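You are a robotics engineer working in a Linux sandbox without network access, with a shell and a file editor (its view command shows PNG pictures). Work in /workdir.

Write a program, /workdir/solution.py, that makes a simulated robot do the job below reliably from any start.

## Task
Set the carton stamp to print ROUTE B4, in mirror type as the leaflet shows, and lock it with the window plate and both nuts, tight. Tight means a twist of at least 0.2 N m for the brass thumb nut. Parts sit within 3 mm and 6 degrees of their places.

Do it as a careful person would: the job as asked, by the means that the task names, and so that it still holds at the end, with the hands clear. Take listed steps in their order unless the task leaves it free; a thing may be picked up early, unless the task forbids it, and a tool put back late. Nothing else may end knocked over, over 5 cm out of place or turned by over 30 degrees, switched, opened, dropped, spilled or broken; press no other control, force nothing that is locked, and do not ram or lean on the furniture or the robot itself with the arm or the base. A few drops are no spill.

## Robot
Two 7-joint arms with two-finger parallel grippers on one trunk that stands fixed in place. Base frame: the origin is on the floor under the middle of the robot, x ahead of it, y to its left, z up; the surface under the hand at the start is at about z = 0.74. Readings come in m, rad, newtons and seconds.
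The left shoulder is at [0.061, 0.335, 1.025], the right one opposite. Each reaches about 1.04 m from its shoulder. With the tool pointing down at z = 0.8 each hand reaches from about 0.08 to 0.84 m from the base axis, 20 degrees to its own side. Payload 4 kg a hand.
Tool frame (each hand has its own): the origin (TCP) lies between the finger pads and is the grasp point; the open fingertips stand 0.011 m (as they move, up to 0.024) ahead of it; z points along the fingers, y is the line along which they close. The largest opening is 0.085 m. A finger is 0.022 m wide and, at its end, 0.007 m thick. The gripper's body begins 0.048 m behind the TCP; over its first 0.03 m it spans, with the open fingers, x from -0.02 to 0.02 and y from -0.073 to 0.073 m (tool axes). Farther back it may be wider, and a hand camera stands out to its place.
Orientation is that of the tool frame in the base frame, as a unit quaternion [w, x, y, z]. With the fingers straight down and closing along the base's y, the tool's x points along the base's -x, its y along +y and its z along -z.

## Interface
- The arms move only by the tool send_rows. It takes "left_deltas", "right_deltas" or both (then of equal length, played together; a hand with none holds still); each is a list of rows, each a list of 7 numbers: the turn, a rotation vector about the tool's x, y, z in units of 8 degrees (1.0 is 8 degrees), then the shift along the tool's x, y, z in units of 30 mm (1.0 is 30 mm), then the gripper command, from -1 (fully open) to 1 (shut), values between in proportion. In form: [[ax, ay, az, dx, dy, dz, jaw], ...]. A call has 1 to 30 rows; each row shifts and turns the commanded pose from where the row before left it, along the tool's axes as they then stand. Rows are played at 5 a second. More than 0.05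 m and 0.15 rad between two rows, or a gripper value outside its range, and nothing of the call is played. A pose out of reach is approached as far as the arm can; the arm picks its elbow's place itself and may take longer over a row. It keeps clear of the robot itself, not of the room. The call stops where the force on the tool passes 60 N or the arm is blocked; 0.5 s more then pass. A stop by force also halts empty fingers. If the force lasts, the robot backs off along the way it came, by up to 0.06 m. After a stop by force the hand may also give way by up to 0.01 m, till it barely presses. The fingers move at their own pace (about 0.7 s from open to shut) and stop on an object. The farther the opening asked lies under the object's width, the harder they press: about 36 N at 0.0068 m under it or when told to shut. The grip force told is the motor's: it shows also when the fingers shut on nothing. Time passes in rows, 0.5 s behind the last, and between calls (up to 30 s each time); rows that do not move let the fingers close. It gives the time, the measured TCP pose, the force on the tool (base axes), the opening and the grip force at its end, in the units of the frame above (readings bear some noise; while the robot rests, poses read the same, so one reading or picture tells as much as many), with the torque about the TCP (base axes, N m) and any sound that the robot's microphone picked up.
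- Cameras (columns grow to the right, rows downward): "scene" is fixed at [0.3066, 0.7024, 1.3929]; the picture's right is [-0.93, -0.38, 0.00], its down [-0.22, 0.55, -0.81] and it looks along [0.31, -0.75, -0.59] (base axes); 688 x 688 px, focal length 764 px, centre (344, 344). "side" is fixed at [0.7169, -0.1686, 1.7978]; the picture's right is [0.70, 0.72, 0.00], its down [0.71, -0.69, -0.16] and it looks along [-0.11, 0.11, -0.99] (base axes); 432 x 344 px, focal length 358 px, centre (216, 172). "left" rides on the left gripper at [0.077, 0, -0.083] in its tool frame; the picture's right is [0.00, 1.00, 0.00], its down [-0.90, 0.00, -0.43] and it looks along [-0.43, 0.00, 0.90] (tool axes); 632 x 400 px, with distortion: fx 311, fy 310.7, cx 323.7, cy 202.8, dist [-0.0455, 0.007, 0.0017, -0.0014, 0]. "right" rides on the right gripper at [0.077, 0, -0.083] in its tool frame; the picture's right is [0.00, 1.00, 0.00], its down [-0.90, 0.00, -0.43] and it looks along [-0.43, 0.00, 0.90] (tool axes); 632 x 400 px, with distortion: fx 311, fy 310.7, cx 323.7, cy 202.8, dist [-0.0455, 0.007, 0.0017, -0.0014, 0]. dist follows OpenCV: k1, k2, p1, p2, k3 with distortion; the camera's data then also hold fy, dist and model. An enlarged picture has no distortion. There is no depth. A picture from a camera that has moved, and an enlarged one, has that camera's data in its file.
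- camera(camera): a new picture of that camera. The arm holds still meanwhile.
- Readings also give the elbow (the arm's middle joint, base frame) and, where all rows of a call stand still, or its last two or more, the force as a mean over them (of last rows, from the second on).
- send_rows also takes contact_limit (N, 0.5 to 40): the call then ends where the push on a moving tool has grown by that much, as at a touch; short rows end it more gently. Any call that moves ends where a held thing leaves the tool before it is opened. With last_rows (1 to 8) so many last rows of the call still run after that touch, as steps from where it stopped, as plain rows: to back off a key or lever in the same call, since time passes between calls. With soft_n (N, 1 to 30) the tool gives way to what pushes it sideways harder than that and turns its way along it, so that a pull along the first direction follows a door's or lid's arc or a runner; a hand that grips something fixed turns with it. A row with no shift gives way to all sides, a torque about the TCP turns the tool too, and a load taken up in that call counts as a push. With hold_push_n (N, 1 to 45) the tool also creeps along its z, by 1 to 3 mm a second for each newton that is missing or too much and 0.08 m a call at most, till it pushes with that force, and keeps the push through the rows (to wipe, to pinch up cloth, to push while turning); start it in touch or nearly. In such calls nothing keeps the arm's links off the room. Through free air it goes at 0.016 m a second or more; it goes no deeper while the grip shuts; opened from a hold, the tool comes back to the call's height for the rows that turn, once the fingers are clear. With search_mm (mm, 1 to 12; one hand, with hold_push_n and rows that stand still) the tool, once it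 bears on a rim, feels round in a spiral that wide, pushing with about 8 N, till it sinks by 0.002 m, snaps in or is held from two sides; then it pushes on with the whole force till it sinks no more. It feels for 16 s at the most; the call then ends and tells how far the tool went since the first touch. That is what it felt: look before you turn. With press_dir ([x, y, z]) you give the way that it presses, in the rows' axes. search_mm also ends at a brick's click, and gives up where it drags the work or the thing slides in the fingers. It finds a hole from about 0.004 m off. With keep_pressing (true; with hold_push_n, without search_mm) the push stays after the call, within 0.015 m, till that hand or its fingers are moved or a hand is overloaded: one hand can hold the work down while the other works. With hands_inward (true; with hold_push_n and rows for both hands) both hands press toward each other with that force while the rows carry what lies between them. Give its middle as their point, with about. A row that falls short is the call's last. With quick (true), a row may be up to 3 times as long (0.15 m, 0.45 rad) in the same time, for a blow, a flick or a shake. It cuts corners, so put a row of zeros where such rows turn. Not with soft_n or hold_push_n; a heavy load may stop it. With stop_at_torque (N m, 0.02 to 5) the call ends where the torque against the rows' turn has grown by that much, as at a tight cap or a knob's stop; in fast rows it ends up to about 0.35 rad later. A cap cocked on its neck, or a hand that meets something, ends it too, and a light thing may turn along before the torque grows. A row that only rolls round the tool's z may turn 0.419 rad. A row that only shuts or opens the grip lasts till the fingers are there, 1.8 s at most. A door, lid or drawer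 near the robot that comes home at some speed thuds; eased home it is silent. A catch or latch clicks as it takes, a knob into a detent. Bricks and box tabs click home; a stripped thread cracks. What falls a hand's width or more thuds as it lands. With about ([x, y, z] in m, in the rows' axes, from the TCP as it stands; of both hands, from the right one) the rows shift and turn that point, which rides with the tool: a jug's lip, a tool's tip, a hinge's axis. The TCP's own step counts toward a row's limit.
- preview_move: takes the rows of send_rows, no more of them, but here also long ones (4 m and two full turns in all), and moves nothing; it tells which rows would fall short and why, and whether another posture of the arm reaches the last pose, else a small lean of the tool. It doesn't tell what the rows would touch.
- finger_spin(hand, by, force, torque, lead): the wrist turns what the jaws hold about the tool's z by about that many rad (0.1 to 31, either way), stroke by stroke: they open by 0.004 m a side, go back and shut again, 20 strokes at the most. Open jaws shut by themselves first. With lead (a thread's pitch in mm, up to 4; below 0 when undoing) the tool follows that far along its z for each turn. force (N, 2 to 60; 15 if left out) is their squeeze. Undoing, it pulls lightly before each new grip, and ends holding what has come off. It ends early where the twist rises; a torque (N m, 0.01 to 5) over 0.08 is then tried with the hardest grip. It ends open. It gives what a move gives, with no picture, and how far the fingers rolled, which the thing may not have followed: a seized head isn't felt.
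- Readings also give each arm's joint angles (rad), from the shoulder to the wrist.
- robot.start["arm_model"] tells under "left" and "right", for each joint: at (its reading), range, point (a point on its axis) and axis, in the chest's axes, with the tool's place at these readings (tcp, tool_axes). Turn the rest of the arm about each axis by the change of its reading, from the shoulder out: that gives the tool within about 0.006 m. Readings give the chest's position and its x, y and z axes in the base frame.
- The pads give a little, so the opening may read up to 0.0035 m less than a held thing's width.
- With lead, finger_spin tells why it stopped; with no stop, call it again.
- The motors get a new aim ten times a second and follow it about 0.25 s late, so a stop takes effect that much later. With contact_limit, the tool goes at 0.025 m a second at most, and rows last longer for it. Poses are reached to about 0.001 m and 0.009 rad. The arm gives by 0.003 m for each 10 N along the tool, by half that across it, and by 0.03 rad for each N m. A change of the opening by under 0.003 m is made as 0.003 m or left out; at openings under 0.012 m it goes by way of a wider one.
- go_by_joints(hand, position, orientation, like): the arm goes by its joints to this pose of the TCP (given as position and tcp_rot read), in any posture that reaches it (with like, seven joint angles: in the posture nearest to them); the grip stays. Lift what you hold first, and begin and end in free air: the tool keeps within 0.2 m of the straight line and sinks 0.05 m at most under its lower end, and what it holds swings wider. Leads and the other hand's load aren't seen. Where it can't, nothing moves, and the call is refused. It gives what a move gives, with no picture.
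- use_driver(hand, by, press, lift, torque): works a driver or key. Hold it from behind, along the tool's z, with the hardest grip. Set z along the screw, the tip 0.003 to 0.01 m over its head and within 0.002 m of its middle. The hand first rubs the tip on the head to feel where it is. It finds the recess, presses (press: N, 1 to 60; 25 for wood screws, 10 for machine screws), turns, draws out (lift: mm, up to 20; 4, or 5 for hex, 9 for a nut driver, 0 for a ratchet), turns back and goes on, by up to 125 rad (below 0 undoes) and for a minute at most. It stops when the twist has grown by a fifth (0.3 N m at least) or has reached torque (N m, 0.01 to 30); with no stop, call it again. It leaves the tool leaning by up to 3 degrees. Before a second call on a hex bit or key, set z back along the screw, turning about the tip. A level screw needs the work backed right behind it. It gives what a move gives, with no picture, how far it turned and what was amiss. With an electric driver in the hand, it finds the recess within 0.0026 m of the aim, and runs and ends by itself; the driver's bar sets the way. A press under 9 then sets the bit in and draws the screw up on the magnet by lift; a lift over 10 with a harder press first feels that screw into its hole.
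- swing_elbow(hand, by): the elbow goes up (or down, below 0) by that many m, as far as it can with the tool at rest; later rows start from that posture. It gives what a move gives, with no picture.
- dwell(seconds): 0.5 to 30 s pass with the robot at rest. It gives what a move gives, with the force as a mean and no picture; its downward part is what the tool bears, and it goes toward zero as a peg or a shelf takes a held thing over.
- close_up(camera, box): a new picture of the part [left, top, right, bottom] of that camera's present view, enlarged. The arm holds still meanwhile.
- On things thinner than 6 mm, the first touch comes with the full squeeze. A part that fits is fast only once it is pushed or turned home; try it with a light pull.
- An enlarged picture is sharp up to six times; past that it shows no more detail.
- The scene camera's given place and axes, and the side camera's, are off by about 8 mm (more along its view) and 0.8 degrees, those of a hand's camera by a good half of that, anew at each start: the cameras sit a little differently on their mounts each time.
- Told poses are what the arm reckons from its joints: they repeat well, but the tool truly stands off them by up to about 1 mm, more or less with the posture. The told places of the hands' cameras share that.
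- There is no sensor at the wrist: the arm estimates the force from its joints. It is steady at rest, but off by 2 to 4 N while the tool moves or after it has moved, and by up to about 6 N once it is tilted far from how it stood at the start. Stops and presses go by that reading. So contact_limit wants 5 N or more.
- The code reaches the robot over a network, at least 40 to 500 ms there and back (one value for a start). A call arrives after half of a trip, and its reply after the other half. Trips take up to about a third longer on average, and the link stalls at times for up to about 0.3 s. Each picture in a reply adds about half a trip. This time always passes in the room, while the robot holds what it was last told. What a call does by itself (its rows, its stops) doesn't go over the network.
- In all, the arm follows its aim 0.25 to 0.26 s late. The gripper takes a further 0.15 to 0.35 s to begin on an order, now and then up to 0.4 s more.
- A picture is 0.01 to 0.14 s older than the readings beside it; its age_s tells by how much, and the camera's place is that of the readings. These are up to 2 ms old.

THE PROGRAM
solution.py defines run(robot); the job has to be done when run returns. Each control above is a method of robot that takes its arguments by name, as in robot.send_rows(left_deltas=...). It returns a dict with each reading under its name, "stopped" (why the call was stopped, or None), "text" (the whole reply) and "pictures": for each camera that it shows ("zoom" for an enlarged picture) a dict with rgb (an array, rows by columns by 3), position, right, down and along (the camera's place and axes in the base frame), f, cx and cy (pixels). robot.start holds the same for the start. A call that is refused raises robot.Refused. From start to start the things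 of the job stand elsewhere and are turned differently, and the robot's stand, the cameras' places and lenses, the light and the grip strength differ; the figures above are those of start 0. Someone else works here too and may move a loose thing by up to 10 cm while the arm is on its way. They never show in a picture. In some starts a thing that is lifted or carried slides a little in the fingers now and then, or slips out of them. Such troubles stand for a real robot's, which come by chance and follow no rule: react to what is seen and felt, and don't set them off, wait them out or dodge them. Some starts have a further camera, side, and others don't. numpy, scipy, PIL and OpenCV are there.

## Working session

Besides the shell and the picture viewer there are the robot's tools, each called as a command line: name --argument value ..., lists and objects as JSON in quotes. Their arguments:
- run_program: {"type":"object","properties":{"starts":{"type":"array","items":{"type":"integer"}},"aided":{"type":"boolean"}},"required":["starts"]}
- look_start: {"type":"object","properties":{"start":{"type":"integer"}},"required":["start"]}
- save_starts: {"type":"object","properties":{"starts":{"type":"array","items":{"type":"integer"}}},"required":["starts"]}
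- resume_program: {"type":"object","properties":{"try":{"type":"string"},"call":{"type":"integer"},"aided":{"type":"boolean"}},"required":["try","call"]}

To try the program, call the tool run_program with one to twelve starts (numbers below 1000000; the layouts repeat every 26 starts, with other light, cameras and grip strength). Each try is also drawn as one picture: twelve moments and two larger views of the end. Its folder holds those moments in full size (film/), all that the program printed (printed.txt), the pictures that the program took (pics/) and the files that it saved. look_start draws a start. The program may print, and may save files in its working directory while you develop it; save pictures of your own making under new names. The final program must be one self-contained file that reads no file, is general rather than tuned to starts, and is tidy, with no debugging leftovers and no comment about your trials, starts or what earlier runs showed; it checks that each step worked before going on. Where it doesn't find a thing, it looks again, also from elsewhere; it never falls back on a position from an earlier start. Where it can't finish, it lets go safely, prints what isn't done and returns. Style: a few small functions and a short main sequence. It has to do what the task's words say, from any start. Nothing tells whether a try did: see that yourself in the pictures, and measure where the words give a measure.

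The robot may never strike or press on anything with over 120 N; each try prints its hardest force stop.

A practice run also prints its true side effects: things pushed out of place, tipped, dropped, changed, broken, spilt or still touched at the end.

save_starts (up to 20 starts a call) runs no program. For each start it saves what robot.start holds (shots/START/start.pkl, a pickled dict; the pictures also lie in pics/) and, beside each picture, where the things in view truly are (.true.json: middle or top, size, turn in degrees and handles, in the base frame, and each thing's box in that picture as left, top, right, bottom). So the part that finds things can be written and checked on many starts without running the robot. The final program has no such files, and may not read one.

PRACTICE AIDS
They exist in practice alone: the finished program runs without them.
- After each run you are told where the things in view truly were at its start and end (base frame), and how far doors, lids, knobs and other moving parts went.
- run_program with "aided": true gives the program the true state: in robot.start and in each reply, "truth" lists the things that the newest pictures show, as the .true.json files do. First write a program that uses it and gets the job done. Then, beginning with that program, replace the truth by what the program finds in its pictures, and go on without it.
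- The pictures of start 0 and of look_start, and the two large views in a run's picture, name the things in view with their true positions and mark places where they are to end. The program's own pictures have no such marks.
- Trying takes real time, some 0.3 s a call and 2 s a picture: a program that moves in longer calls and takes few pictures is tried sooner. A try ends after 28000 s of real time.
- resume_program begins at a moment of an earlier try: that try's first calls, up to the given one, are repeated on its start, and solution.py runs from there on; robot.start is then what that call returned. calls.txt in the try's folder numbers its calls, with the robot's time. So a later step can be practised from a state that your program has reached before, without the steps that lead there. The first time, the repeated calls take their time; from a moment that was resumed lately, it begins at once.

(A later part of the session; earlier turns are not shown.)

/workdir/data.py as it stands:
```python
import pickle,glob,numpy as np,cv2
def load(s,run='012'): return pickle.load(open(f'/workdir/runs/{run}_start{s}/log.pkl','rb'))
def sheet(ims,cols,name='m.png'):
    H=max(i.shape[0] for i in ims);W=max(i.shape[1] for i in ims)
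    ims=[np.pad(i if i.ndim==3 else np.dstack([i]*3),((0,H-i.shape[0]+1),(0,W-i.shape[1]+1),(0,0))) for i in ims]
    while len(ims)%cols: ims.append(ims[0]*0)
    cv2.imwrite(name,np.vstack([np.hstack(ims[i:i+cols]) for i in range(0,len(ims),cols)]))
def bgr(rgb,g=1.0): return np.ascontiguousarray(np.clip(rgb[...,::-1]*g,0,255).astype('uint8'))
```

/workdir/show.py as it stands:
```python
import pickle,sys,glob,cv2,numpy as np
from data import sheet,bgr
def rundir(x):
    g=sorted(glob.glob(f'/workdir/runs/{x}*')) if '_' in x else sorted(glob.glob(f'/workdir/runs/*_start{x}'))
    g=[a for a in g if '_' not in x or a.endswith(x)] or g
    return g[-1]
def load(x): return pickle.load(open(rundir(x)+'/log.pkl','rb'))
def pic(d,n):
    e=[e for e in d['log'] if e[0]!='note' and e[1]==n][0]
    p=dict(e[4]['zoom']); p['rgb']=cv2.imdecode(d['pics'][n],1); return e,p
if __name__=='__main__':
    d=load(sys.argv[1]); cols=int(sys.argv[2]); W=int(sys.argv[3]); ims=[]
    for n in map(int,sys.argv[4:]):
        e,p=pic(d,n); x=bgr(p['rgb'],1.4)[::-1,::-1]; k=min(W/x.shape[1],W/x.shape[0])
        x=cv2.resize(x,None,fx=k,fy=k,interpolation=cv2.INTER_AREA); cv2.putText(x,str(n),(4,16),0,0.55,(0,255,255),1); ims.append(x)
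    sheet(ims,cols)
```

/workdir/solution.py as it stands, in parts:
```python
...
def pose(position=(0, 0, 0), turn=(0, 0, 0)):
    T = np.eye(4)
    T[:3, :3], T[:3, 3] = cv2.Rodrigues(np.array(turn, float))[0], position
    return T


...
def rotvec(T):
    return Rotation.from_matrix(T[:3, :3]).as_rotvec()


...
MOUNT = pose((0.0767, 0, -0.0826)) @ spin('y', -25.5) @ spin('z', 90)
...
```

```bash
cd /workdir; cat runs/014_start0/dev.txt | grep -v 'hold grip'; echo; grep -v 'hold\|plan\|gripped' runs/014_start1/dev.txt | tail -22
```

```text
#81 t103 plan R left True 0.36 [0.759 0.255 0.74 ]
#91 t130 gripped R 0.02 [ 0.2  0.1 -0.2] None
#94 t133 hold lift R 0.02 0.75 [ 0.1 -0.1 -0. ] [-0. -0.  0.]
#98 t143 hold over R 0.02 0.5625 [0.7 1.2 0. ] [ 0.   0.  -0.5]
#100 t147 touch [-0.1  0.1  0.1]
#103 t151 set (R (0.0006801 1.111))
#105 t153 label 0 0.7406
#105 t153 plan O right True 0.36 [ 0.567 -0.083  0.74 ]
#118 t178 gripped O 0.02 [ 0.1  0.2 -0.6] None
#121 t181 hold lift O 0.02 0.625 [-0.1 -0.5  0. ] [0.  0.  0.4]
#124 t186 hold over O 0.02 0.5625 [-2.5  1.2  0. ] [ 0.  -0.  -0.4]
#126 t189 touch [ 0.2 -0.5 14.4]
#127 t195 searched [-0.   2.6  4.3] row 2 (right hand): it sank and bears again, or is held from two sides; the commanded pose
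#130 t199 set (O (0.0007701 179.7))
#130 t199 plan U right True 0.09 [ 0.575 -0.204  0.74 ]
#140 t214 gripped U 0.02 [0.317 0.062 0.945] None
#143 t217 hold lift U 0.02 0.4688 [0.1 0.6 0. ] [-0.   0.  -1.1]
#146 t221 hold over U 0.02 0.5 [-0.1 -0.4  0. ] [ 0.   0.  -0.2]
#148 t225 touch [-0.  0.  0.]
#151 t229 set (U (0.0003234 0.4413))
#151 t229 plan T left True 0 [0.507 0.313 0.74 ]
#160 t247 gripped T 0.02 [ 0.6 -0.  -0.8] None
#163 t250 hold lift T 0.02 0.7188 [-0.7  0.2 -0. ] [-0.   0.   0.4]
#166 t256 hold over T 0.02 0.7188 [ 1.5 -0.5  0. ] [ 0.  -0.  -0.1]
#168 t260 touch [ 0.1  0.2 -0. ]
#171 t264 set (T (0.0005396 0.03099))
#171 t264 plan E right True 0.81 [ 0.798 -0.313  0.74 ]
#180 t286 gripped E 0.02 [-0.3  1.1  0.1] None
#183 t288 hold lift E 0.02 0.75 [ 0.  -0.1  0. ] [-0.   0.   0.1]
#186 t295 hold over E 0.02 0.625 [0.2 0.5 0. ] [-0.  -0.  -0.3]
#188 t298 touch [-0.5  0.4  0. ]
#191 t302 set (E (0.0006464 0.2679))
#191 t302 plan B left True 0.09 [0.572 0.137 0.74 ]
#202 t321 gripped B 0.02 [1.  0.2 0.4] None
#205 t324 hold lift B 0.02 0.5312 [-0.2 -0.1  0. ] [0.  0.  0.4]
#208 t332 hold over B 0.02 0.6875 [1.5 0.6 0. ] [ 0.   0.  -0.1]
#210 t336 touch [ 0.1 -0.2 -0.2]
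#213 t339 set None
#213 t339 plan 4 left True 0.09 [ 0.546 -0.015  0.74 ]
#222 t359 gripped 4 0.02 [ 0.1 -0.4  0.5] None
#225 t361 hold lift 4 0.02 0.9062 [ 2.  -0.2  0. ] [-0.   0.   1.4]
#226 t363 STOP send_rows row 4 (left hand): the held thing left the tool; the commanded pose is now the measured on
#226 t363 LOST 4 [0.652 0.029 0.929]
#236 t382 LOOKED
#236 t382 plan plate right True 6.25 [ 0.796 -0.028  0.754]
#244 t405 gripped plate 0.046 [-0.5  0.5 -0.4] None
#247 t408 hold lift plate 0.046 0.5417 [-2.5  0.  -2.1] [-1.   1.3 -0. ]
#250 t411 hold over plate 0.046 0.5417 [ 0.1 -0.5  1. ] [-5.4  0.6  0.1]
#252 t416 touch [-0.7 -0.   7.3]
#255 t419 plate 0.625 [ 0.2  0.2 -0.2] [-0.8 -0.2 -0.5]
#255 t419 plan nut right True 0 [ 0.5   -0.193  0.74 ]
#263 t433 gripped nut 0.0256 [-0.2  0.  -0.3] None
#266 t436 hold lift nut 0.0256 0.9861 [-0.3 -0.2  0. ] [ 0.  0. -0.]
#269 t440 hold over nut 0.0256 1 [0.1 0.  0. ] [ 0.  0. -0.]
#271 t444 touch [-0.2  0.2 -0.7]
#272 t461 searched [ 0.5  0.3 -1.3] None
#273 t526 spin [ 0.6  0.7 -3.9] None 16.06
#274 t600 spin [ 0.4  0.2 -6.4] None 15.71
#275 t667 spin [-0.3 -0.5 -7.6] the twist at the wrist rose to the torque asked for 11.24
#278 t670 nut 0.0007975
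#278 t670 plan nut left True 0 [0.498 0.162 0.74 ]
#287 t690 gripped nut 0.0241 [ 0.8 -0.5 -0.8] None
#290 t693 hold lift nut 0.0241 0.8889 [ 0.2 -0.1  0. ] [ 0.  0. -0.]
#293 t697 hold over nut 0.0241 0.9167 [-0.4  0.   0. ] [ 0.  0. -0.]
#295 t701 touch [ 0.5 -0.4 -0.8]
#296 t707 searched [-1.5 -0.  -0.5] row 2 (left hand): it sank and bears again, or is held from two sides; the commanded pose 
#297 t766 spin [-1.6  1.8 -2.2] None 12.39
#298 t808 spin [-2.   1.9 -2.2] the twist at the wrist rose to the torque asked for 4.189
#301 t812 nut 0.001589

#185 t312 touch [-0.2 -0.4  0. ]
#188 t316 set (E (0.0003674 0.06936))
#205 t344 touch [0.3 0.4 0. ]
#208 t348 set (B (0.0003741 0.1586))
#226 t386 touch [-0.  -0.4  9.8]
#227 t403 searched [-0.9 -0.3  4.5] row 2 (right hand): it sank and bears again, or is held from two sides; the commanded pose
#230 t407 set (4 (0.0005864 0.008399))
#247 t444 touch [ 0.7 -0.4 22.3]
#248 t448 searched [-0.2 -1.9 17.2] row 2 (left hand): it sank and bears again, or is held from two sides; the commanded pose 
#251 t452 plate 0.5312 [-1.3  0.1  1.3] [-0.6  0.4 -0.1]
#270 t485 touch [-0.6 -0.1 -1.2]
#271 t500 searched [ 1.5  1.5 -2.2] row 2 (right hand): it sank and bears again, or is held from two sides; the commanded pose
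#272 t565 spin [-0.5  0.1 -4.9] None 15.71
#273 t638 spin [-0.5  0.8 -7.4] None 15.71
#274 t705 spin [-1.1  0.3 -9.3] the twist at the wrist rose to the torque asked for 11.24
#277 t708 nut 0.0001835
#294 t741 touch [ 0.3 -0.  -1.6]
#295 t748 searched [-1.   0.1 -1.3] row 2 (left hand): it sank and bears again, or is held from two sides; the commanded pose 
#296 t817 spin [-1.6  0.7 -3.5] None 12.85
#297 t849 STOP finger_spin it turns too hard, or the strokes slip, at about 0.34 N m
#297 t849 spin [-1.2  1.7 -4.3] it turns too hard, or the strokes slip, at about 0.34 N m 2.653
#300 t852 nut 0.001187
```

View /workdir/runs/014_start1/film.png

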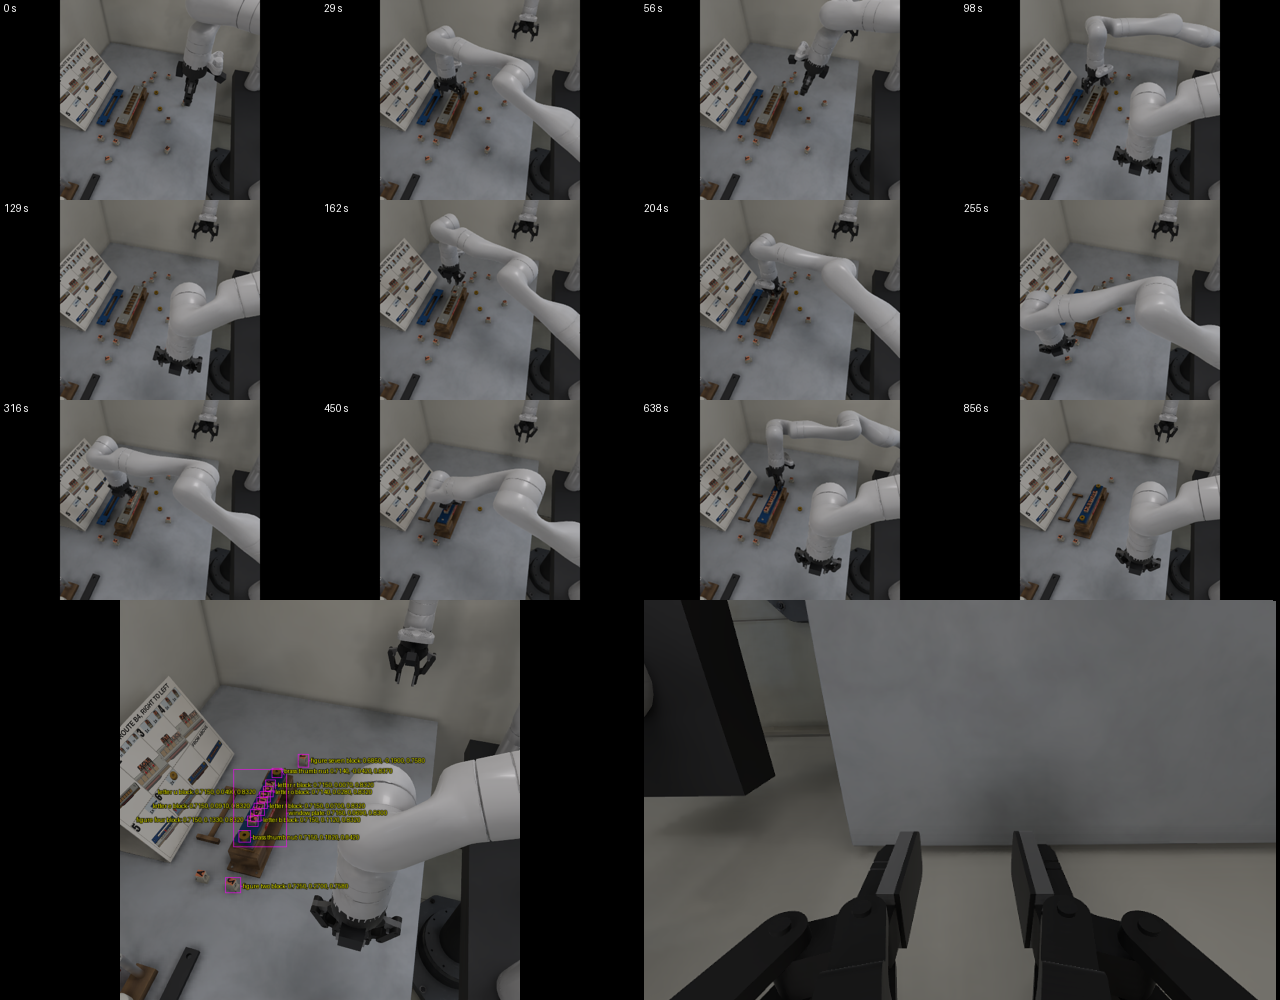

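```bash
cd /workdir && for s in 2 3 4 5; do echo == $s; grep -v 'hold\|gripped\|plan [A-Z4] .* True' runs/014_start$s/dev.txt | cut -c1-130 | grep -v "set ([A-Z4] (0.000" | grep -v 'touch \[[- ]*0\.[0-9 ]* *[- ]*0\.[0-9 ]* *[- ]*0\.[0-9 ]*\]' ; done; python show.py 1 3 420 251 277 300; ls runs/014_start1 runs/014_start1/film; cat runs/014_start1/printed.txt
```

```text
== 2
#107 t173 label 180 0.06836
#187 t328 searched [ 0.3  3.2 -0.1] row 2 (left hand): it sank and bears again, or is held from two sides; the commanded pose 
#190 t332 set (E (0.001332 0.3451))
#209 t362 touch [-0.2 -0.  14.8]
#210 t372 searched [-6.7  4.1  9.7] row 2 (left hand): it sank and bears again, or is held from two sides; the commanded pose 
#213 t376 set None
#230 t405 touch [0.9 0.1 9.7]
#231 t410 searched [-0.3  3.  -0.2] row 2 (left hand): it sank and bears again, or is held from two sides; the commanded pose 
#234 t414 set (4 (0.001743 0.1089))
#234 t414 plan plate left True 4.5 [0.797 0.069 0.754]
#249 t440 touch [ 0.3 -0.7 22.1]
#250 t448 searched [-3.3 -1.  16.1] row 2 (left hand): it sank and bears again, or is held from two sides; the commanded pose 
#253 t452 plate 0.3438 [ 0.3 -1.4  7.4] [-0.6 -2.8 -0.1]
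#253 t452 plan nut right True 0 [ 0.72  -0.191  0.74 ]
#272 t492 searched [-1.8 -1.9 -1.1] row 2 (right hand): it sank and bears again, or is held from two sides; the commanded pose
#273 t556 spin [-0.7  0.1 -3.8] None 15.88
#274 t616 spin [-0.8 -0.6 -6.3] None 12.57
#275 t643 spin [-0.4 -0.3 -7.1] the twist at the wrist rose to the torque asked for 2.321
#278 t646 nut 0.0006038
#278 t646 plan nut left True 0 [0.736 0.228 0.74 ]
#298 t678 plan nut left True 0 [0.737 0.228 0.74 ]
#317 t712 plan nut left True 0 [0.737 0.228 0.74 ]
#335 t746 plan nut left True 0 [0.737 0.228 0.74 ]
#354 t780 plan nut left True 0 [0.737 0.228 0.74 ]
#373 t814 plan nut left True 0 [0.737 0.228 0.74 ]
#391 t849 plan nut left True 0 [0.737 0.228 0.74 ]
#409 t883 plan nut left True 0 [0.737 0.228 0.74 ]
#427 t916 plan nut left True 0 [0.737 0.228 0.74 ]
#445 t950 plan nut left True 0 [0.737 0.228 0.74 ]
#455 t975 FAILED nut could not be picked up
== 3
#103 t148 label 0 0.7224
#119 t176 touch [0.1 0.6 9.8]
#120 t181 searched [-0.9  3.3 -0.1] row 2 (right hand): it sank and bears again, or is held from two sides; the commanded pose
#123 t185 set (O (0.001783 179.8))
#142 t220 searched [1.1 0.6 0. ] row 2 (right hand): it sank and bears again, or is held from two sides; the commanded pose
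#185 t288 searched [-0.6 -1.9  0. ] row 2 (right hand): it sank and bears again, or is held from two sides; the commanded pose
#188 t291 set (E (0.001241 0.4304))
#205 t324 touch [ 1.6 -0.7  9.5]
#206 t343 searched [ 1.   0.6 -0.6] None
#210 t348 set (B (0.001067 1.233))
#229 t379 plan plate right True 4.75 [ 0.797 -0.08   0.754]
#256 t417 plan plate right True 6.75 [ 0.819 -0.077  0.754]
#344 t525 FAILED plate is not in sight
#344 t525 plan nut right True 0 [ 0.428 -0.34   0.74 ]
#361 t559 searched [-2.2 -0.8 -1. ] row 2 (right hand): it sank and bears again, or is held from two sides; the commanded pose
#362 t623 spin [-2.  -0.6 -3.8] None 16.23
#363 t683 spin [-2.  -0.3 -6.5] None 12.57
#364 t739 STOP finger_spin it turns too hard, or the strokes slip, at about 0.38 N m
#364 t739 spin [-2.1 -0.4 -7.7] it turns too hard, or the strokes slip, at about 0.38 N m 8.727
#368 t753 nut 0.001113
#368 t753 plan nut left True 0 [0.624 0.133 0.74 ]
#387 t782 touch [-0.2  0.3 -1.2]
#388 t800 searched [ 0.2  2.  -1.8] None
#389 t863 spin [-1.7  1.9 -5.4] None 15.18
#390 t922 spin [-0.   0.9 -9.1] None 12.57
#391 t983 spin [ -0.   -0.3 -11.5] None 12.57
#392 t1041 spin [  0.4   0.9 -12.8] the twist at the wrist rose to the torque asked for 6.685
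#395 t1044 nut 0.0005975
== 4
#96 t156 touch [ 0.3 -1.2 10.2]
#97 t161 searched [0.1 1.7 0.1] row 2 (left hand): it sank and bears again, or is held from two sides; the commanded pose 
#100 t165 set (R (0.001156 0.5151))
#103 t174 label 0 0.72
#120 t209 touch [-0.1  1.3  9. ]
#121 t212 searched [-0.7  1.1  0.4] row 2 (right hand): it sank and bears again, or is held from two sides; the commanded pose
#201 t360 searched [-1.4 -0.7  0.2] row 2 (left hand): it sank and bears again, or is held from two sides; the commanded pose 
#204 t363 plan 4 right False 0 [ 0.693 -0.137  0.74 ]
#218 t395 STOP send_rows row 19 (right hand): the held thing left the tool; the commanded pose is now the measured 
#218 t395 LOST 4 [ 0.52  -0.001  0.931]
#228 t412 LOOKED
#228 t412 plan plate left True 8.5 [0.846 0.07  0.754]
#244 t447 touch [ 1.1 -0.8 17.5]
#245 t452 searched [-1.  -3.7  5.5] row 2 (left hand): it sank and bears again, or is held from two sides; the commanded pose 
#248 t456 plate 0.7083 [ 1.8 -0.8 -1.1] [-0.8  1.4 -0. ]
#248 t456 plan nut right True 0 [0.639 0.024 0.74 ]
#260 t480 STOP send_rows row 7 (right hand): the held thing left the tool; the commanded pose is now the measured o
#260 t480 LOST nut [0.639 0.023 0.882]
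#271 t504 LOOKED
#271 t504 plan nut left True 0 [0.784 0.214 0.74 ]
#291 t548 searched [-0.8  0.2 -0.9] row 2 (left hand): it sank and bears again, or is held from two sides; the commanded pose 
#292 t612 spin [-0.6  0.1 -1.7] None 15.71
#293 t672 spin [-0.1  0.3 -2.7] None 12.39
#294 t731 spin [-0.1 -0.1 -4.7] None 12.57
#295 t768 spin [ 0.3  0.3 -5.2] the twist at the wrist rose to the torque asked for 3.159
#298 t772 nut 0.001697
== 5
#114 t158 label 180 0.6732
#154 t222 touch [ 0.3 -1.  -0.2]
#177 t261 touch [1.  0.2 9.7]
#178 t269 searched [-2.5 -1.7 -0.1] row 2 (left hand): it sank and bears again, or is held from two sides; the commanded pose 
#181 t272 set (T (0.001516 0.4785))
#243 t365 plan plate left True 5.25 [0.795 0.021 0.754]
#262 t399 plate 0.7708 [ 1.1  0.2 -2. ] [ 0.2  1.8 -0.2]
#262 t399 plan nut right True 0 [ 0.522 -0.162  0.74 ]
#280 t428 touch [-0.2  0.1 -1. ]
#281 t434 searched [-1.6  0.1 -0.9] row 2 (right hand): it sank and bears again, or is held from two sides; the commanded pose
#282 t497 spin [-1.7  0.3 -3.2] None 16.06
#283 t557 spin [-0.1  0.3 -5.3] None 12.57
#284 t617 spin [-0.5  0.3 -7.7] None 12.57
#285 t643 spin [-0.9  0.3 -7.9] the twist at the wrist rose to the torque asked for 1.902
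#288 t646 nut 0.0004417
#288 t646 plan nut left True 0 [0.616 0.203 0.74 ]
#306 t676 touch [-0.1  0.6 -1.1]
#307 t684 searched [-1.8  0.8 -1. ] row 2 (left hand): it sank and bears again, or is held from two sides; the commanded pose 
#308 t766 spin [-1.3  1.3 -2.8] None 13.58
#309 t793 spin [-1.1  1.5 -3.1] the twist at the wrist rose to the torque asked for 1.798
#312 t796 nut 0.001846
runs/014_start1:
calls.txt
dev.txt
film
film.png
log.pkl
pics
printed.txt
solution.py

runs/014_start1/film:
00_0s.png
01_29s.png
02_56s.png
03_98s.png
04_129s.png
05_162s.png
06_204s.png
07_255s.png
08_316s.png
09_450s.png
10_638s.png
11_856s.png
```

View /workdir/m.png

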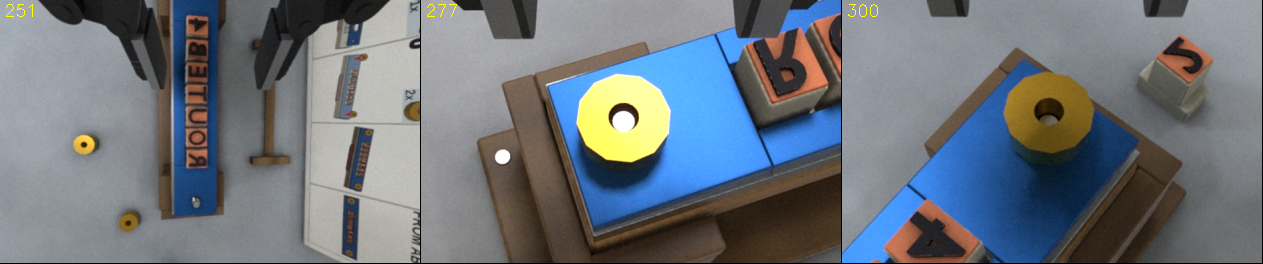

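```bash
cd /workdir && for s in 0 1 2 3 4 5; do echo == $s; grep 'hold over\|hold lift\|touch' runs/014_start$s/dev.txt | grep -v 'nut\|plate' | sed 's/ t[0-9]* / /; s/hold //; s/0.02 //' | awk '{printf "%s | ", $0} /touch/{print ""}' | head -8 | cut -c1-190; done; python show.py 0 3 420 119 121 124 223 225 98
```

```text
== 0
#94 lift R 0.75 [ 0.1 -0.1 -0. ] [-0. -0.  0.] | #98 over R 0.5625 [0.7 1.2 0. ] [ 0.   0.  -0.5] | #100 touch [-0.1  0.1  0.1] | 
#121 lift O 0.625 [-0.1 -0.5  0. ] [0.  0.  0.4] | #124 over O 0.5625 [-2.5  1.2  0. ] [ 0.  -0.  -0.4] | #126 touch [ 0.2 -0.5 14.4] | 
#143 lift U 0.4688 [0.1 0.6 0. ] [-0.   0.  -1.1] | #146 over U 0.5 [-0.1 -0.4  0. ] [ 0.   0.  -0.2] | #148 touch [-0.  0.  0.] | 
#163 lift T 0.7188 [-0.7  0.2 -0. ] [-0.   0.   0.4] | #166 over T 0.7188 [ 1.5 -0.5  0. ] [ 0.  -0.  -0.1] | #168 touch [ 0.1  0.2 -0. ] | 
#183 lift E 0.75 [ 0.  -0.1  0. ] [-0.   0.   0.1] | #186 over E 0.625 [0.2 0.5 0. ] [-0.  -0.  -0.3] | #188 touch [-0.5  0.4  0. ] | 
#205 lift B 0.5312 [-0.2 -0.1  0. ] [0.  0.  0.4] | #208 over B 0.6875 [1.5 0.6 0. ] [ 0.   0.  -0.1] | #210 touch [ 0.1 -0.2 -0.2] | 
#225 lift 4 0.9062 [ 2.  -0.2  0. ] [-0.   0.   1.4] | #252 touch [-0.7 -0.   7.3] | 
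#271 touch [-0.2  0.2 -0.7] | 
== 1
#93 lift R 0.0199 0.75 [ 0.2 -0.3  0. ] [-0.  -0.   0.3] | #96 over R 0.0199 0.75 [-0.5  0.1  0. ] [ 0.  -0.  -0.1] | #98 touch [-0.2  0.2  0.3] | 
#114 lift O 0.0199 0.625 [-0.5 -0.1  0. ] [-0.     0.     0.721] | #117 over O 0.0199 0.5625 [ 1.5  1.5 -0. ] [ 0.  -0.  -0.6] | #119 touch [-0.1 -0.  10.2] | 
#137 lift U 0.0199 0.7188 [-0.2 -0.1  0. ] [-0.   0.  -0.2] | #140 over U 0.0199 1 [-0.9  0.4 -0. ] [-0.    0.    0.88] | #142 touch [-0.2  0.1  8.2] | 
#159 lift T 0.0199 0.5938 [0.1 0.7 0. ] [ 0.  -0.  -0.9] | #162 over T 0.0199 0.6562 [-0.6 -0.1  0. ] [ 0.  -0.   0.1] | #164 touch [0.3 0.3 0.1] | 
#180 lift E 0.0199 0.5312 [0.2 0.1 0. ] [-0.   0.  -0.8] | #183 over E 0.0199 0.7188 [-0.4 -0.2 -0. ] [-0.   0.   0.5] | #185 touch [-0.2 -0.4  0. ] | 
#200 lift B 0.0199 0.6875 [ 0.3 -0.4  0. ] [0.  0.  0.1] | #203 over B 0.0199 0.75 [-0.7  0.2  0. ] [0. 0. 0.] | #205 touch [0.3 0.4 0. ] | 
#220 lift 4 0.0199 0.5625 [0.1 0.5 0. ] [0.  0.  1.7] | #224 over 4 0.0199 0.5 [ 1.3 -0.7  0. ] [-0. -0. -2.] | #226 touch [-0.  -0.4  9.8] | 
#247 touch [ 0.7 -0.4 22.3] | 
== 2
#96 lift R 0.375 [ 0.3  0.3 -0. ] [0.  0.  0.4] | #99 over R 0.5312 [ 0.9 -1.5  0. ] [-0.  -0.  -0.3] | #101 touch [-0.  -0.5  0.1] | 
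#120 lift O 0.875 [ 0.7 -0.1  0. ] [ 0.  -0.  -0.4] | #123 over O 0.75 [-0.7  0.2 -0. ] [-0.  -0.  -0.1] | #125 touch [-0.7  0.1  0.1] | 
#141 lift U 0.6562 [0.2 0.2 0. ] [-0.  -0.   0.1] | #144 over U 0.625 [-0.1  0.3  0. ] [-0.     0.     0.739] | #146 touch [-0.1  0.3  0.3] | 
#161 lift T 0.9062 [ 0.3 -0.   0. ] [-0.  -0.  -0.3] | #164 over T 0.8125 [-0.3  0.1  0. ] [-0.     0.     0.918] | #166 touch [-0.1  0.4  0.1] | 
#181 lift E 0.7188 [0.  0.2 0. ] [ 0.   0.  -0.3] | #184 over E 0.7812 [-0.2  0.7  0. ] [ 0.   0.  -0.1] | #186 touch [ 0.4  0.3 10.2] | 
#204 lift B 0.7188 [-0.4 -0.1 -0. ] [ 0.   0.  -0.1] | #207 over B 0.8125 [ 0.6 -0.5  0. ] [-0.  0.  0.] | #209 touch [-0.2 -0.  14.8] | 
#225 lift 4 0.875 [ 0.   0.1 -0. ] [0.    0.    0.727] | #228 over 4 0.875 [0.5 0.9 0. ] [-0.   0.  -0.7] | #230 touch [0.9 0.1 9.7] | 
#249 touch [ 0.3 -0.7 22.1] | 
== 3
#93 lift R 0.0201 0.5 [-0.8 -0.5  0. ] [ 0.   -0.    0.78] | #96 over R 0.0201 0.5312 [0.9 0.2 0. ] [0.  0.  0.2] | #98 touch [-0.3 -0.1 -0.1] | 
#114 lift O 0.0201 0.8125 [0.3 0.2 0. ] [ 0.  -0.   0.2] | #117 over O 0.0201 0.875 [-0.7  0.  -0. ] [ 0.   0.  -0.2] | #119 touch [0.1 0.6 9.8] | 
#136 lift U 0.0201 0.5312 [0.4 0.1 0. ] [-0.   0.   0.2] | #139 over U 0.0201 0.4688 [-0.2  0.1  0. ] [-0.   0.   0.2] | #141 touch [ 0.7 -0.  10.2] | 
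#158 lift T 0.0201 0.6562 [ 0.1  0.9 -0. ] [ 0.  -0.  -0.5] | #161 over T 0.0201 0.625 [0.4 0.6 0. ] [-0.   0.   0.2] | #163 touch [ 0.2  0.5 -0. ] | 
#179 lift E 0.0201 0.9062 [-0.4  0.2  0. ] [ 0.  -0.   0.1] | #182 over E 0.0201 0.5938 [ 0.4 -0.1  0. ] [-0. -0. -1.] | #184 touch [ 0.7  0.5 10. ] | 
#200 lift B 0.0201 0.8125 [-0.4 -0.1  0. ] [0.  0.  0.1] | #203 over B 0.0201 0.9688 [-0.9 -0.1 -0. ] [-0.   0.  -0.3] | #205 touch [ 1.6 -0.7  9.5] | 
#221 lift 4 0.0201 0.7812 [-0.2 -0.6  0. ] [-0.    -0.     0.845] | #224 over 4 0.0201 0.5938 [-0.5  1.   0. ] [0.  0.  0.3] | #226 touch [ 0.2 -0.3 -0.2] | 
#360 touch [-0.8 -0.1 -0.7] | 
== 4
#91 lift R 0.9688 [ 0.2 -0.1  0. ] [ 0.   0.  -0.1] | #94 over R 0.75 [-0.4 -1.5  0. ] [-0.   0.   0.4] | #96 touch [ 0.3 -1.2 10.2] | 
#114 lift O 0.6562 [ 0.2 -0.7  0. ] [ 0.  -0.  -0.8] | #118 over O 0.6875 [ 0.3  0.3 -0. ] [ 0.  -0.  -0.1] | #120 touch [-0.1  1.3  9. ] | 
#136 lift U 0.625 [-0.8 -0.1  0. ] [0.  0.  0.2] | #139 over U 0.5625 [0.1 0.1 0. ] [ 0.  -0.  -0.2] | #141 touch [ 0.5  0.6 -0.2] | 
#156 lift T 0.6562 [ 0.1 -0.4  0. ] [-0.   0.  -0.4] | #159 over T 0.5312 [-1.1 -1.   0. ] [-0.  -0.   0.4] | #161 touch [-0.4 -0.4  0.1] | 
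#175 lift E 0.8438 [ 0.6 -0.2  0. ] [-0.   0.   0.4] | #178 over E 0.7188 [-0.8 -1.5  0. ] [-0. -0. -1.] | #180 touch [ 0.2 -0.1  0.1] | 
#195 lift B 0.7188 [-0.1 -0.5  0. ] [-0.  -0.   0.3] | #198 over B 0.75 [-0.6  0.  -0. ] [ 0.  -0.  -1.3] | #200 touch [ 0.7 -0.2 10. ] | 
#217 lift 4 0.018 0.7812 [ 0.2 -0.3 -0. ] [ 0.  -0.   0.1] | #244 touch [ 1.1 -0.8 17.5] | 
#290 touch [-0.  -0.5 -0.7] | 
== 5
#103 lift R 0.75 [0.3 0.1 0. ] [ 0.  -0.  -0.5] | #106 over R 0.9375 [-0.8 -0.3  0. ] [ 0.  -0.  -0.3] | #108 touch [ 0.5  0.4 -0.1] | 
#127 lift O 0.6562 [-0.1  0.1  0. ] [ 0.  -0.  -0.1] | #130 over O 0.5938 [1.3 1.2 0. ] [-0.  -0.   0.3] | #132 touch [ 0.2 -0.  -0.2] | 
#148 lift U 0.625 [-0.3 -0.5  0. ] [-0.  -0.   0.5] | #152 over U 0.5 [ 2.5  0.6 -0. ] [0.  0.  0.5] | #154 touch [ 0.3 -1.  -0.2] | 
#171 lift T 0.75 [ 0.1 -0.1  0. ] [-0.  -0.  -0.3] | #175 over T 0.4688 [ 1.5 -0.2  0. ] [ 0.   0.  -2.4] | #177 touch [1.  0.2 9.7] | 
#195 lift E 0.625 [-0.3 -0.7 -0. ] [-0.  0. -0.] | #198 over E 0.6562 [0.3 1.8 0. ] [ 0.  -0.   0.1] | #200 touch [ 0.4 -0.2 -0.2] | 
#214 lift B 0.75 [0.7 0.1 0. ] [-0.   0.   0.3] | #217 over B 0.7812 [-0.3 -0.1  0. ] [-0.  -0.  -0.1] | #219 touch [ 0.1 -0.1 -0. ] | 
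#235 lift 4 0.6875 [ 0.2 -0.2  0. ] [-0.  -0.  -0.5] | #238 over 4 0.5625 [1.5 0.1 0. ] [-0.   0.   0.2] | #240 touch [-0.3 -0.5  0. ] | 
#259 touch [ 0.1 -0.3 -0.4] | 
```

View /workdir/m.png

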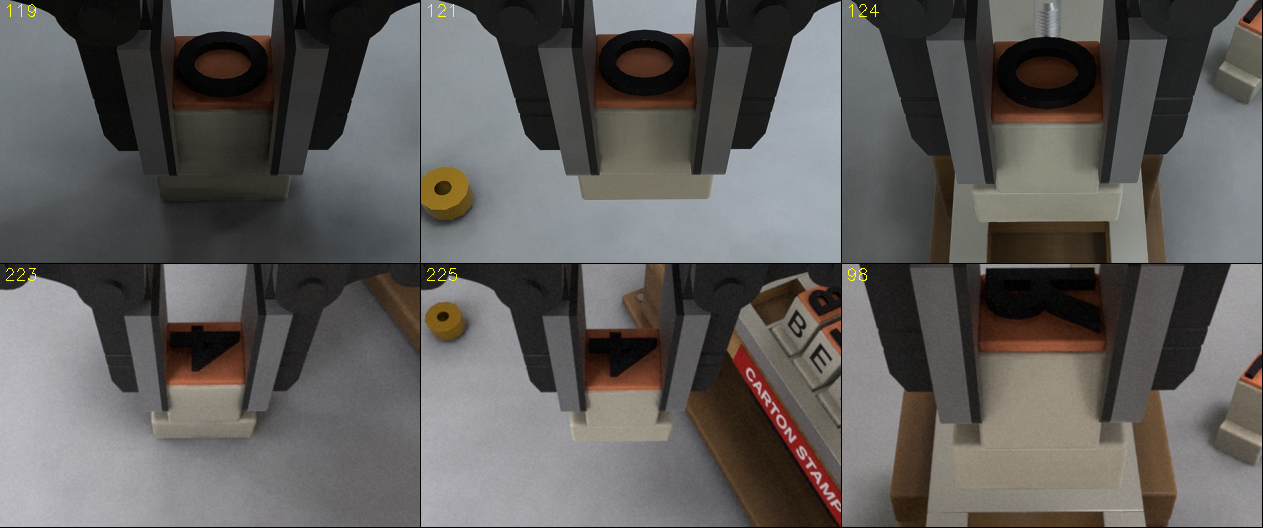

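```bash
cd /workdir && cat > t9.py <<'EOF'
from show import *
import solution as S
from solution import *
def at(r,h):
    w,x,y,z=r[h+'_tcp_rot']; return pose(r[h+'_position'],Rotation.from_quat([x,y,z,w]).as_rotvec())
d=load('5'); L={e[1]:e for e in d['log'] if e[0]!='note'}
for e in d['log']:
    if e[0]=='note' and e[2][0]=='hold' and e[2][2] in 'OUT':
        n=e[1]; h=L[n][2]['camera']; p=L[n][4]['zoom']
        C=pose(p['position']); C[:3,:3]=np.c_[p['right'],p['down'],p['along']]
        A=at(L[n-1][3],h)
        print(n,e[2][1:3],h,[k for k in L[n][3]][:30] if n==125 else '',(inv(A)@C)[:3,3]*1000, np.degrees(rotvec(inv(A@MOUNT)@C)).round(2),p['age_s'] if 'age_s' in p else '')
print(L[n][3]); print(L[n][4])
EOF
python t9.py; rm -f dev.txt
```

```text
125 ('grip', 'O') left ['stopped', 'text', '2.31 times; it has an f, cx and cy of its own', 'truth'] [ 76.67137353   0.96748776 -82.65430689] [-0.02  0.    0.08] 0.036
127 ('lift', 'O') left  [ 76.60746569   0.97803219 -82.30917114] [-0.13 -0.04  0.03] 0.035
130 ('over', 'O') left  [ 77.86566504  -0.35457695 -82.82024199] [0.06 0.   0.02] 0.028
146 ('grip', 'U') left  [ 77.78368089  -0.61712416 -82.53058915] [ 0.03  0.1  -0.03] 0.055
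148 ('lift', 'U') left  [ 77.82997868  -0.52084182 -82.33415538] [ 0.05  0.1  -0.03] 0.044
152 ('over', 'U') left  [ 76.09016344   0.78500483 -82.66033386] [-0.08 -0.12 -0.04] 0.05
169 ('grip', 'T') left  [ 77.57099395  -0.50700992 -82.57810751] [0.06 0.02 0.1 ] 0.031
171 ('lift', 'T') left  [ 77.61930909  -0.63524968 -82.684033  ] [0.05 0.03 0.1 ] 0.05
175 ('over', 'T') left  [ 76.30188153   0.47842923 -82.42896324] [-0.01 -0.03 -0.1 ] 0.045
{'stopped': None, 'text': '3.60 times; it has an f, cx and cy of its own', '3.60 times; it has an f, cx and cy of its own': '', 'truth': [{'name': 'letter r block', 'centre': [0.665, -0.044, 0.832], 'size': [0.018, 0.03, 0.036], 'yaw': -90.0, 'tilt': 0, 'foot_top_z': [0.814, 0.85]}, {'name': 'letter o block', 'centre': [0.664, -0.023, 0.832], 'size': [0.018, 0.03, 0.036], 'yaw': -91.0, 'tilt': 0, 'foot_top_z': [0.814, 0.85]}, {'name': 'letter u block', 'centre': [0.665, -0.001, 0.832], 'size': [0.018, 0.03, 0.036], 'yaw': -91.0, 'tilt': 0, 'foot_top_z': [0.814, 0.85]}, {'name': 'letter t block', 'centre': [0.665, 0.019, 0.871], 'size': [0.018, 0.03, 0.036], 'yaw': -90.0, 'tilt': 0, 'foot_top_z': [0.853, 0.889]}, {'name': 'letter e block', 'centre': [0.594, -0.074, 0.758], 'size': [0.018, 0.03, 0.036], 'yaw': -18.0, 'tilt': 0, 'foot_top_z': [0.74, 0.776]}, {'name': 'letter b block', 'centre': [0.533, 0.042, 0.758], 'size': [0.018, 0.03, 0.036], 'yaw': -104.0, 'tilt': 0, 'foot_top_z': [0.74, 0.776]}, {'name': 'figure four block', 'centre': [0.609, -0.187, 0.758], 'size': [0.018, 0.03, 0.036], 'yaw': 111.0, 'tilt': 0, 'foot_top_z': [0.74, 0.776]}, {'name': 'window plate', 'centre': [0.795, 0.02, 0.757], 'size': [0.256, 0.046, 0.006], 'yaw': -90.0, 'tilt': 0, 'foot_top_z': [0.754, 0.76]}, {'name': 'brass thumb nut', 'centre': [0.616, 0.204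, 0.746], 'size': [0.026, 0.026, 0.013], 'yaw': -136.0, 'tilt': 0, 'foot_top_z': [0.74, 0.753]}, {'name': 'brass thumb nut', 'centre': [0.522, -0.161, 0.746], 'size': [0.026, 0.026, 0.013], 'yaw': 142.0, 'tilt': 0, 'foot_top_z': [0.74, 0.753]}, {'name': 'carton stamp', 'centre': [0.665, 0.02, 0.795], 'size': [0.26, 0.052, 0.091], 'yaw': -90.0, 'tilt': 0, 'foot_top_z': [0.749, 0.84]}, {'name': 'figure two block', 'centre': [0.675, 0.22, 0.758], 'size': [0.018, 0.03, 0.036], 'yaw': -96.0, 'tilt': 0, 'foot_top_z': [0.74, 0.776]}, {'name': 'letter a block', 'centre': [0.755, 0.22, 0.758], 'size': [0.018, 0.03, 0.036], 'yaw': -88.0, 'tilt': 0, 'foot_top_z': [0.74, 0.776]}, {'name': 'leaflet', 'centre': [0.95, 0.038, 0.873], 'size': [0.42, 0.193, 0.265], 'yaw': -86.0, 'tilt': 0, 'foot_top_z': [0.74, 1.005]}, {'name': 'figure seven block', 'centre': [0.635, -0.24, 0.758], 'size': [0.018, 0.03, 0.036], 'yaw': -95.0, 'tilt': 0, 'foot_top_z': [0.74, 0.776]}]}
{'zoom': {'position': array([0.6658, 0.1065, 0.9709]), 'right': array([ 1.    ,  0.0011, -0.0042]), 'down': array([ 0.0031, -0.8525,  0.5227]), 'along': array([-0.0031, -0.5227, -0.8525]), 'f': 1120.3, 'cx': 312.5, 'cy': 17.5, 'age_s': 0.045}}
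```

```bash
cd /workdir && cat > t9.py <<'EOF'
from show import *
import sys
from scipy.spatial.transform import Rotation
def at(r,h):
    w,x,y,z=r[h+'_tcp_rot']; return np.array(r[h+'_position']),Rotation.from_quat([x,y,z,w]).as_matrix()
np.set_printoptions(precision=2,suppress=True,linewidth=150)
for s in '0125':
  d=load(s); L={e[1]:e for e in d['log'] if e[0]!='note'}
  for h in('left','right'):
    A=[];B=[];P=[];N=[]
    for n,e in L.items():
        if e[0]=='close_up' and e[2]['camera']==h and n>1 and L[n-1][0]!='close_up' and h+'_position' in L[n-1][3]:
            p,R=at(L[n-1][3],h); A.append(np.c_[R,np.eye(3)]); B.append(e[4]['zoom']['position']-p); P.append(p); N.append(n)
    x=np.linalg.lstsq(np.vstack(A),np.concatenate(B),rcond=None)[0]
    r=(np.concatenate(B)-np.vstack(A)@x).reshape(-1,3)*1000
    print(s,h,x*1000,r.std(0),len(r))
    if s=='5' and h=='left':
        for n,a,b,p in zip(N,A,B,P): print(n,p,(b-a[:,:3]@np.array([0.077,0,-0.0826]))*1000)
EOF
python t9.py
```

```text
0 left [ 76.85  -0.11 -82.57   0.43  -0.77   0.14] [0.18 0.15 0.21] 36
0 right [ 76.91   0.   -83.05   0.12   0.1   -0.33] [0.21 0.21 0.24] 34
1 left [ 76.78   0.01 -82.82   0.73   0.16  -0.06] [0.22 0.22 0.34] 50
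1 right [ 76.97  -0.04 -83.32   0.05  -0.03  -0.73] [0.26 0.23 0.34] 19
2 left [ 76.91   0.06 -83.31  -0.2   -0.69  -0.63] [0.23 0.19 0.31] 54
2 right [ 76.89  -0.03 -83.19   0.15  -0.07  -0.49] [0.2  0.21 0.38] 29
5 left [ 76.92   0.03 -82.94   0.44  -0.86  -0.27] [0.16 0.18 0.27] 50
4 [0.67 0.17 1.06] [-0.05 -0.81  0.16]
6 [0.66 0.05 0.9 ] [ 0.47 -0.65  0.33]
8 [0.66 0.09 0.98] [ 0.36 -0.93  0.41]
10 [ 0.66 -0.03  0.92] [ 0.19 -0.9   0.25]
12 [0.66 0.02 0.89] [ 0.58 -0.83 -0.42]
14 [0.65 0.05 0.98] [ 0.66 -1.13 -0.35]
16 [0.64 0.06 0.9 ] [ 0.79 -1.13 -0.01]
19 [0.67 0.17 1.06] [ 0.06 -1.01  0.09]
34 [0.53 0.1  1.04] [ 0.41 -0.82  0.03]
114 [0.49 0.02 0.93] [ 0.28 -0.57  0.1 ]
118 [0.47 0.05 0.87] [ 0.33 -0.97  0.25]
125 [0.47 0.05 0.78] [ 0.33 -0.97  0.05]
127 [0.47 0.05 0.93] [ 0.28 -1.01 -0.29]
130 [ 0.67 -0.02  0.89] [ 0.35 -0.87  0.22]
135 [ 0.66 -0.02  0.93] [ 0.08 -0.85  0.15]
139 [ 0.54 -0.01  0.87] [ 0.44 -0.75  0.05]
146 [ 0.54 -0.01  0.78] [ 0.4  -0.9  -0.15]
148 [ 0.54 -0.01  0.93] [ 0.3  -0.9  -0.35]
152 [0.66 0.   0.9 ] [ 0.79 -0.9   0.16]
157 [0.67 0.   0.93] [ 0.47 -0.91 -0.1 ]
162 [0.6  0.26 0.87] [ 0.24 -0.38  0.31]
169 [0.6  0.26 0.78] [ 0.28 -0.71 -0.08]
171 [0.6  0.26 0.93] [ 0.38 -0.81  0.02]
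175 [0.67 0.02 0.9 ] [ 0.48 -0.71 -0.1 ]
181 [0.66 0.02 0.93] [ 0.56 -0.99  0.26]
185 [ 0.59 -0.07  0.87] [ 0.38 -0.89 -0.4 ]
193 [ 0.59 -0.07  0.78] [ 0.58 -0.99 -0.1 ]
195 [ 0.59 -0.07  0.93] [ 0.28 -1.19 -0.  ]
198 [0.67 0.04 0.9 ] [ 0.4  -0.45 -0.19]
203 [0.66 0.04 0.93] [ 0.75 -1.07  0.32]
207 [0.53 0.04 0.87] [ 0.15 -0.69  0.32]
212 [0.53 0.04 0.78] [ 0.35 -0.59  0.22]
214 [0.53 0.04 0.93] [ 0.4  -0.92 -0.16]
217 [0.67 0.06 0.9 ] [ 0.35 -0.9   0.22]
222 [0.66 0.06 0.93] [ 0.62 -0.39  0.11]
226 [ 0.61 -0.18  0.87] [ 0.41 -0.79 -0.51]
233 [ 0.61 -0.18  0.78] [ 0.36 -0.68 -0.11]
235 [ 0.61 -0.18  0.93] [ 0.28 -0.64  0.29]
238 [0.67 0.08 0.9 ] [ 0.53 -0.86 -0.13]
243 [0.67 0.08 0.93] [ 0.29 -1.34 -0.08]
248 [0.79 0.03 0.86] [ 0.7  -0.74  0.29]
252 [0.79 0.02 0.78] [ 0.43 -0.53  0.12]
254 [0.79 0.02 0.93] [ 0.33 -0.7   0.44]
257 [0.66 0.03 0.89] [ 0.64 -1.01  0.03]
262 [0.66 0.03 0.93] [ 0.36 -0.48  0.36]
293 [0.62 0.2  0.86] [ 0.37 -0.75  0.06]
299 [0.62 0.2  0.77] [ 0.27 -0.75  0.26]
301 [0.62 0.2  0.93] [ 0.57 -0.65 -0.04]
304 [0.67 0.13 0.91] [ 0.09 -0.58  0.99]
312 [0.67 0.13 0.93] [ 0.27 -0.9  -0.19]
5 right [ 76.89   0.01 -82.89   0.1    0.17  -0.33] [0.26 0.23 0.23] 19
```

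```bash
cd /workdir && sed -n '/#278/,/#317/p' runs/014_start2/dev.txt; sed -n '/#229/,/#344/p' runs/014_start3/dev.txt; python - <<'EOF'
from show import *
d=load('3')
for e in d['log']:
    if e[0]!='note' and 230<=e[1]<=268 and e[0]!='close_up':
        r=e[3]; t=[x for x in r.get('truth',[]) if 'plate' in x['name']]
        print(e[1],e[0],np.round(r['right_position'],4),r['right_grip_width'],r['right_ft_force'],(r['stopped'] or '')[:40],t and (t[0]['centre'],t[0]['tilt']))
print([e[1] for e in d['log'] if e[0]=='close_up' and 230<=e[1]<=268])
d=load('2');print([e[1] for e in d['log'] if e[0]=='close_up' and 278<=e[1]<=300])
EOF
```

```text
#278 t646 nut 0.0006038
#278 t646 plan nut left True 0 [0.736 0.228 0.74 ]
#288 t668 gripped nut 0.0383 [-0.2 -0.3  7.4] row 14 (left hand): the force on the tool changed by as much as was asked; the commanded p
#298 t678 plan nut left True 0 [0.737 0.228 0.74 ]
#307 t701 gripped nut 0.0383 [-0.1  0.2  9.5] row 14 (left hand): the force on the tool changed by as much as was asked; the commanded p
#317 t712 plan nut left True 0 [0.737 0.228 0.74 ]
#229 t379 set (4 (0.0004883 0.6926))
#229 t379 plan plate right True 4.75 [ 0.797 -0.08   0.754]
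#237 t401 gripped plate 0.0124 [-0.3  0.9 -0.1] None
#256 t417 plan plate right True 6.75 [ 0.819 -0.077  0.754]
#263 t440 gripped plate 0.0127 [ 0.2  0.7 -1.5] None
#344 t525 FAILED plate is not in sight
230 send_rows [ 0.42   -0.3901  0.9795] 0.0301 [0.5, 0.0, 0.2]  ([0.795, -0.08, 0.757], 0)
231 send_rows [ 0.42   -0.3901  0.9795] 0.0573 [0.5, 0.0, 0.2]  ([0.795, -0.08, 0.757], 0)
232 send_rows [ 0.7929 -0.0817  0.9288] 0.0567 [-0.1, -0.2, -0.6]  ([0.795, -0.08, 0.757], 0)
233 send_rows [ 0.7934 -0.0823  0.8641] 0.0567 [0.7, -0.4, -0.4]  ([0.795, -0.08, 0.757], 0)
235 send_rows [ 0.7915 -0.0811  0.8136] 0.0567 [1.0, -0.3, 0.0]  ([0.795, -0.08, 0.757], 0)
236 send_rows [ 0.7915 -0.0798  0.7748] 0.0567 [0.5, -0.3, -0.7]  ([0.795, -0.08, 0.757], 0)
237 send_rows [ 0.7914 -0.0801  0.7748] 0.0124 [-0.1, -1.8, 0.9]  ([0.811, -0.079, 0.757], 1)
238 send_rows [ 0.7912 -0.0801  0.7747] 0.0573 [-0.9, -1.4, 0.4]  ([0.817, -0.079, 0.757], 0)
239 send_rows [ 0.7919 -0.0797  0.9301] 0.0573 [0.1, -1.1, -0.5]  ([0.817, -0.079, 0.757], 0)
240 send_rows [ 0.4205 -0.3899  0.9798] 0.0573 [0.7, -1.9, -1.0]  ([0.817, -0.079, 0.757], 0)
241 send_rows [ 0.4208 -0.3896  0.9798] 0.0573 [0.9, -1.9, -1.2]  ([0.817, -0.079, 0.757], 0)
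242 send_rows [ 0.4208 -0.3897  0.9798] 0.0573 [0.2, -1.9, -0.2]  ([0.817, -0.079, 0.757], 0)
257 send_rows [ 0.4209 -0.3895  0.9797] 0.0573 [-0.4, -0.5, -0.5]  ([0.817, -0.079, 0.757], 0)
258 send_rows [ 0.8151 -0.0791  0.9299] 0.0573 [0.3, -0.4, 0.3]  ([0.817, -0.079, 0.757], 0)
259 send_rows [ 0.8146 -0.0788  0.8627] 0.0573 [0.1, -0.8, 0.1]  ([0.817, -0.079, 0.757], 0)
261 send_rows [ 0.8123 -0.0803  0.8131] 0.0573 [0.1, -1.3, -0.9]  ([0.817, -0.079, 0.757], 0)
262 send_rows [ 0.8127 -0.0798  0.7724] 0.0573 [1.2, -0.5, -0.1]  ([0.817, -0.079, 0.757], 0)
263 send_rows [ 0.8127 -0.0799  0.7714] 0.0127 [0.7, -1.1, 0.4]  ([0.832, -0.077, 0.758], 4)
264 send_rows [ 0.8128 -0.0798  0.7728] 0.0573 [0.6, -0.8, 1.0]  ([0.838, -0.075, 0.752], 24)
265 send_rows [ 0.8132 -0.08    0.9299] 0.0573 [1.6, -0.8, 0.0]  ([0.838, -0.075, 0.752], 24)
266 send_rows [ 0.4203 -0.3908  0.9801] 0.0573 [-0.1, -1.4, -1.5]  ([0.838, -0.075, 0.752], 24)
267 send_rows [ 0.4207 -0.3901  0.9803] 0.0573 [0.2, -0.6, -0.8]  ([0.838, -0.075, 0.752], 24)
[234, 243, 244, 245, 246, 247, 248, 249, 250, 251, 252, 253, 254, 255, 256, 260, 268]
[278, 283, 284, 285, 286, 292, 293, 294, 295, 296, 297, 298]
```

```bash
cd /workdir && ls runs/014_start3/pics | sed -n '1,12p'; ls runs/014_start3/pics | wc -l; python show.py 3 2 600 234 260; cp m.png tmp/a.png; python show.py 2 2 600 283 284; python - <<'EOF'
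import cv2,numpy as np
from show import *
a=cv2.imread('tmp/a.png');b=cv2.imread('m.png');cv2.imwrite('m.png',np.vstack([a,b[:, :a.shape[1]]]))
from scipy.spatial.transform import Rotation
for s,n,h in(('3',236,'right'),('2',287,'left'),('2',288,'left')):
    d=load(s); e=[e for e in d['log'] if e[0]!='note' and e[1]==n][0]; w,x,y,z=e[3][h+'_tcp_rot']; print(e[3][h+'_position'],e[3][h+'_ft_force'],Rotation.from_quat([x,y,z,w]).as_matrix().round(2))
EOF
```

```text
000_left.json
000_left.png
000_right.json
000_right.png
000_scene.json
000_scene.png
000_side.json
000_side.png
005_zoom.json
005_zoom.png
008_zoom.json
008_zoom.png
412
[0.7915, -0.0798, 0.7748] [0.5, -0.3, -0.7] [[-0.02  0.99  0.16]
 [ 1.    0.01  0.08]
 [ 0.08  0.16 -0.98]]
[0.7345, 0.2269, 0.8076] [-0.5, -2.3, -0.6] [[-0.71 -0.7   0.  ]
 [-0.7   0.71  0.  ]
 [-0.   -0.   -1.  ]]
[0.735, 0.2272, 0.7745] [-1.1, -1.3, 1.3] [[-0.71 -0.7  -0.  ]
 [-0.7   0.71 -0.  ]
 [ 0.   -0.   -1.  ]]
```

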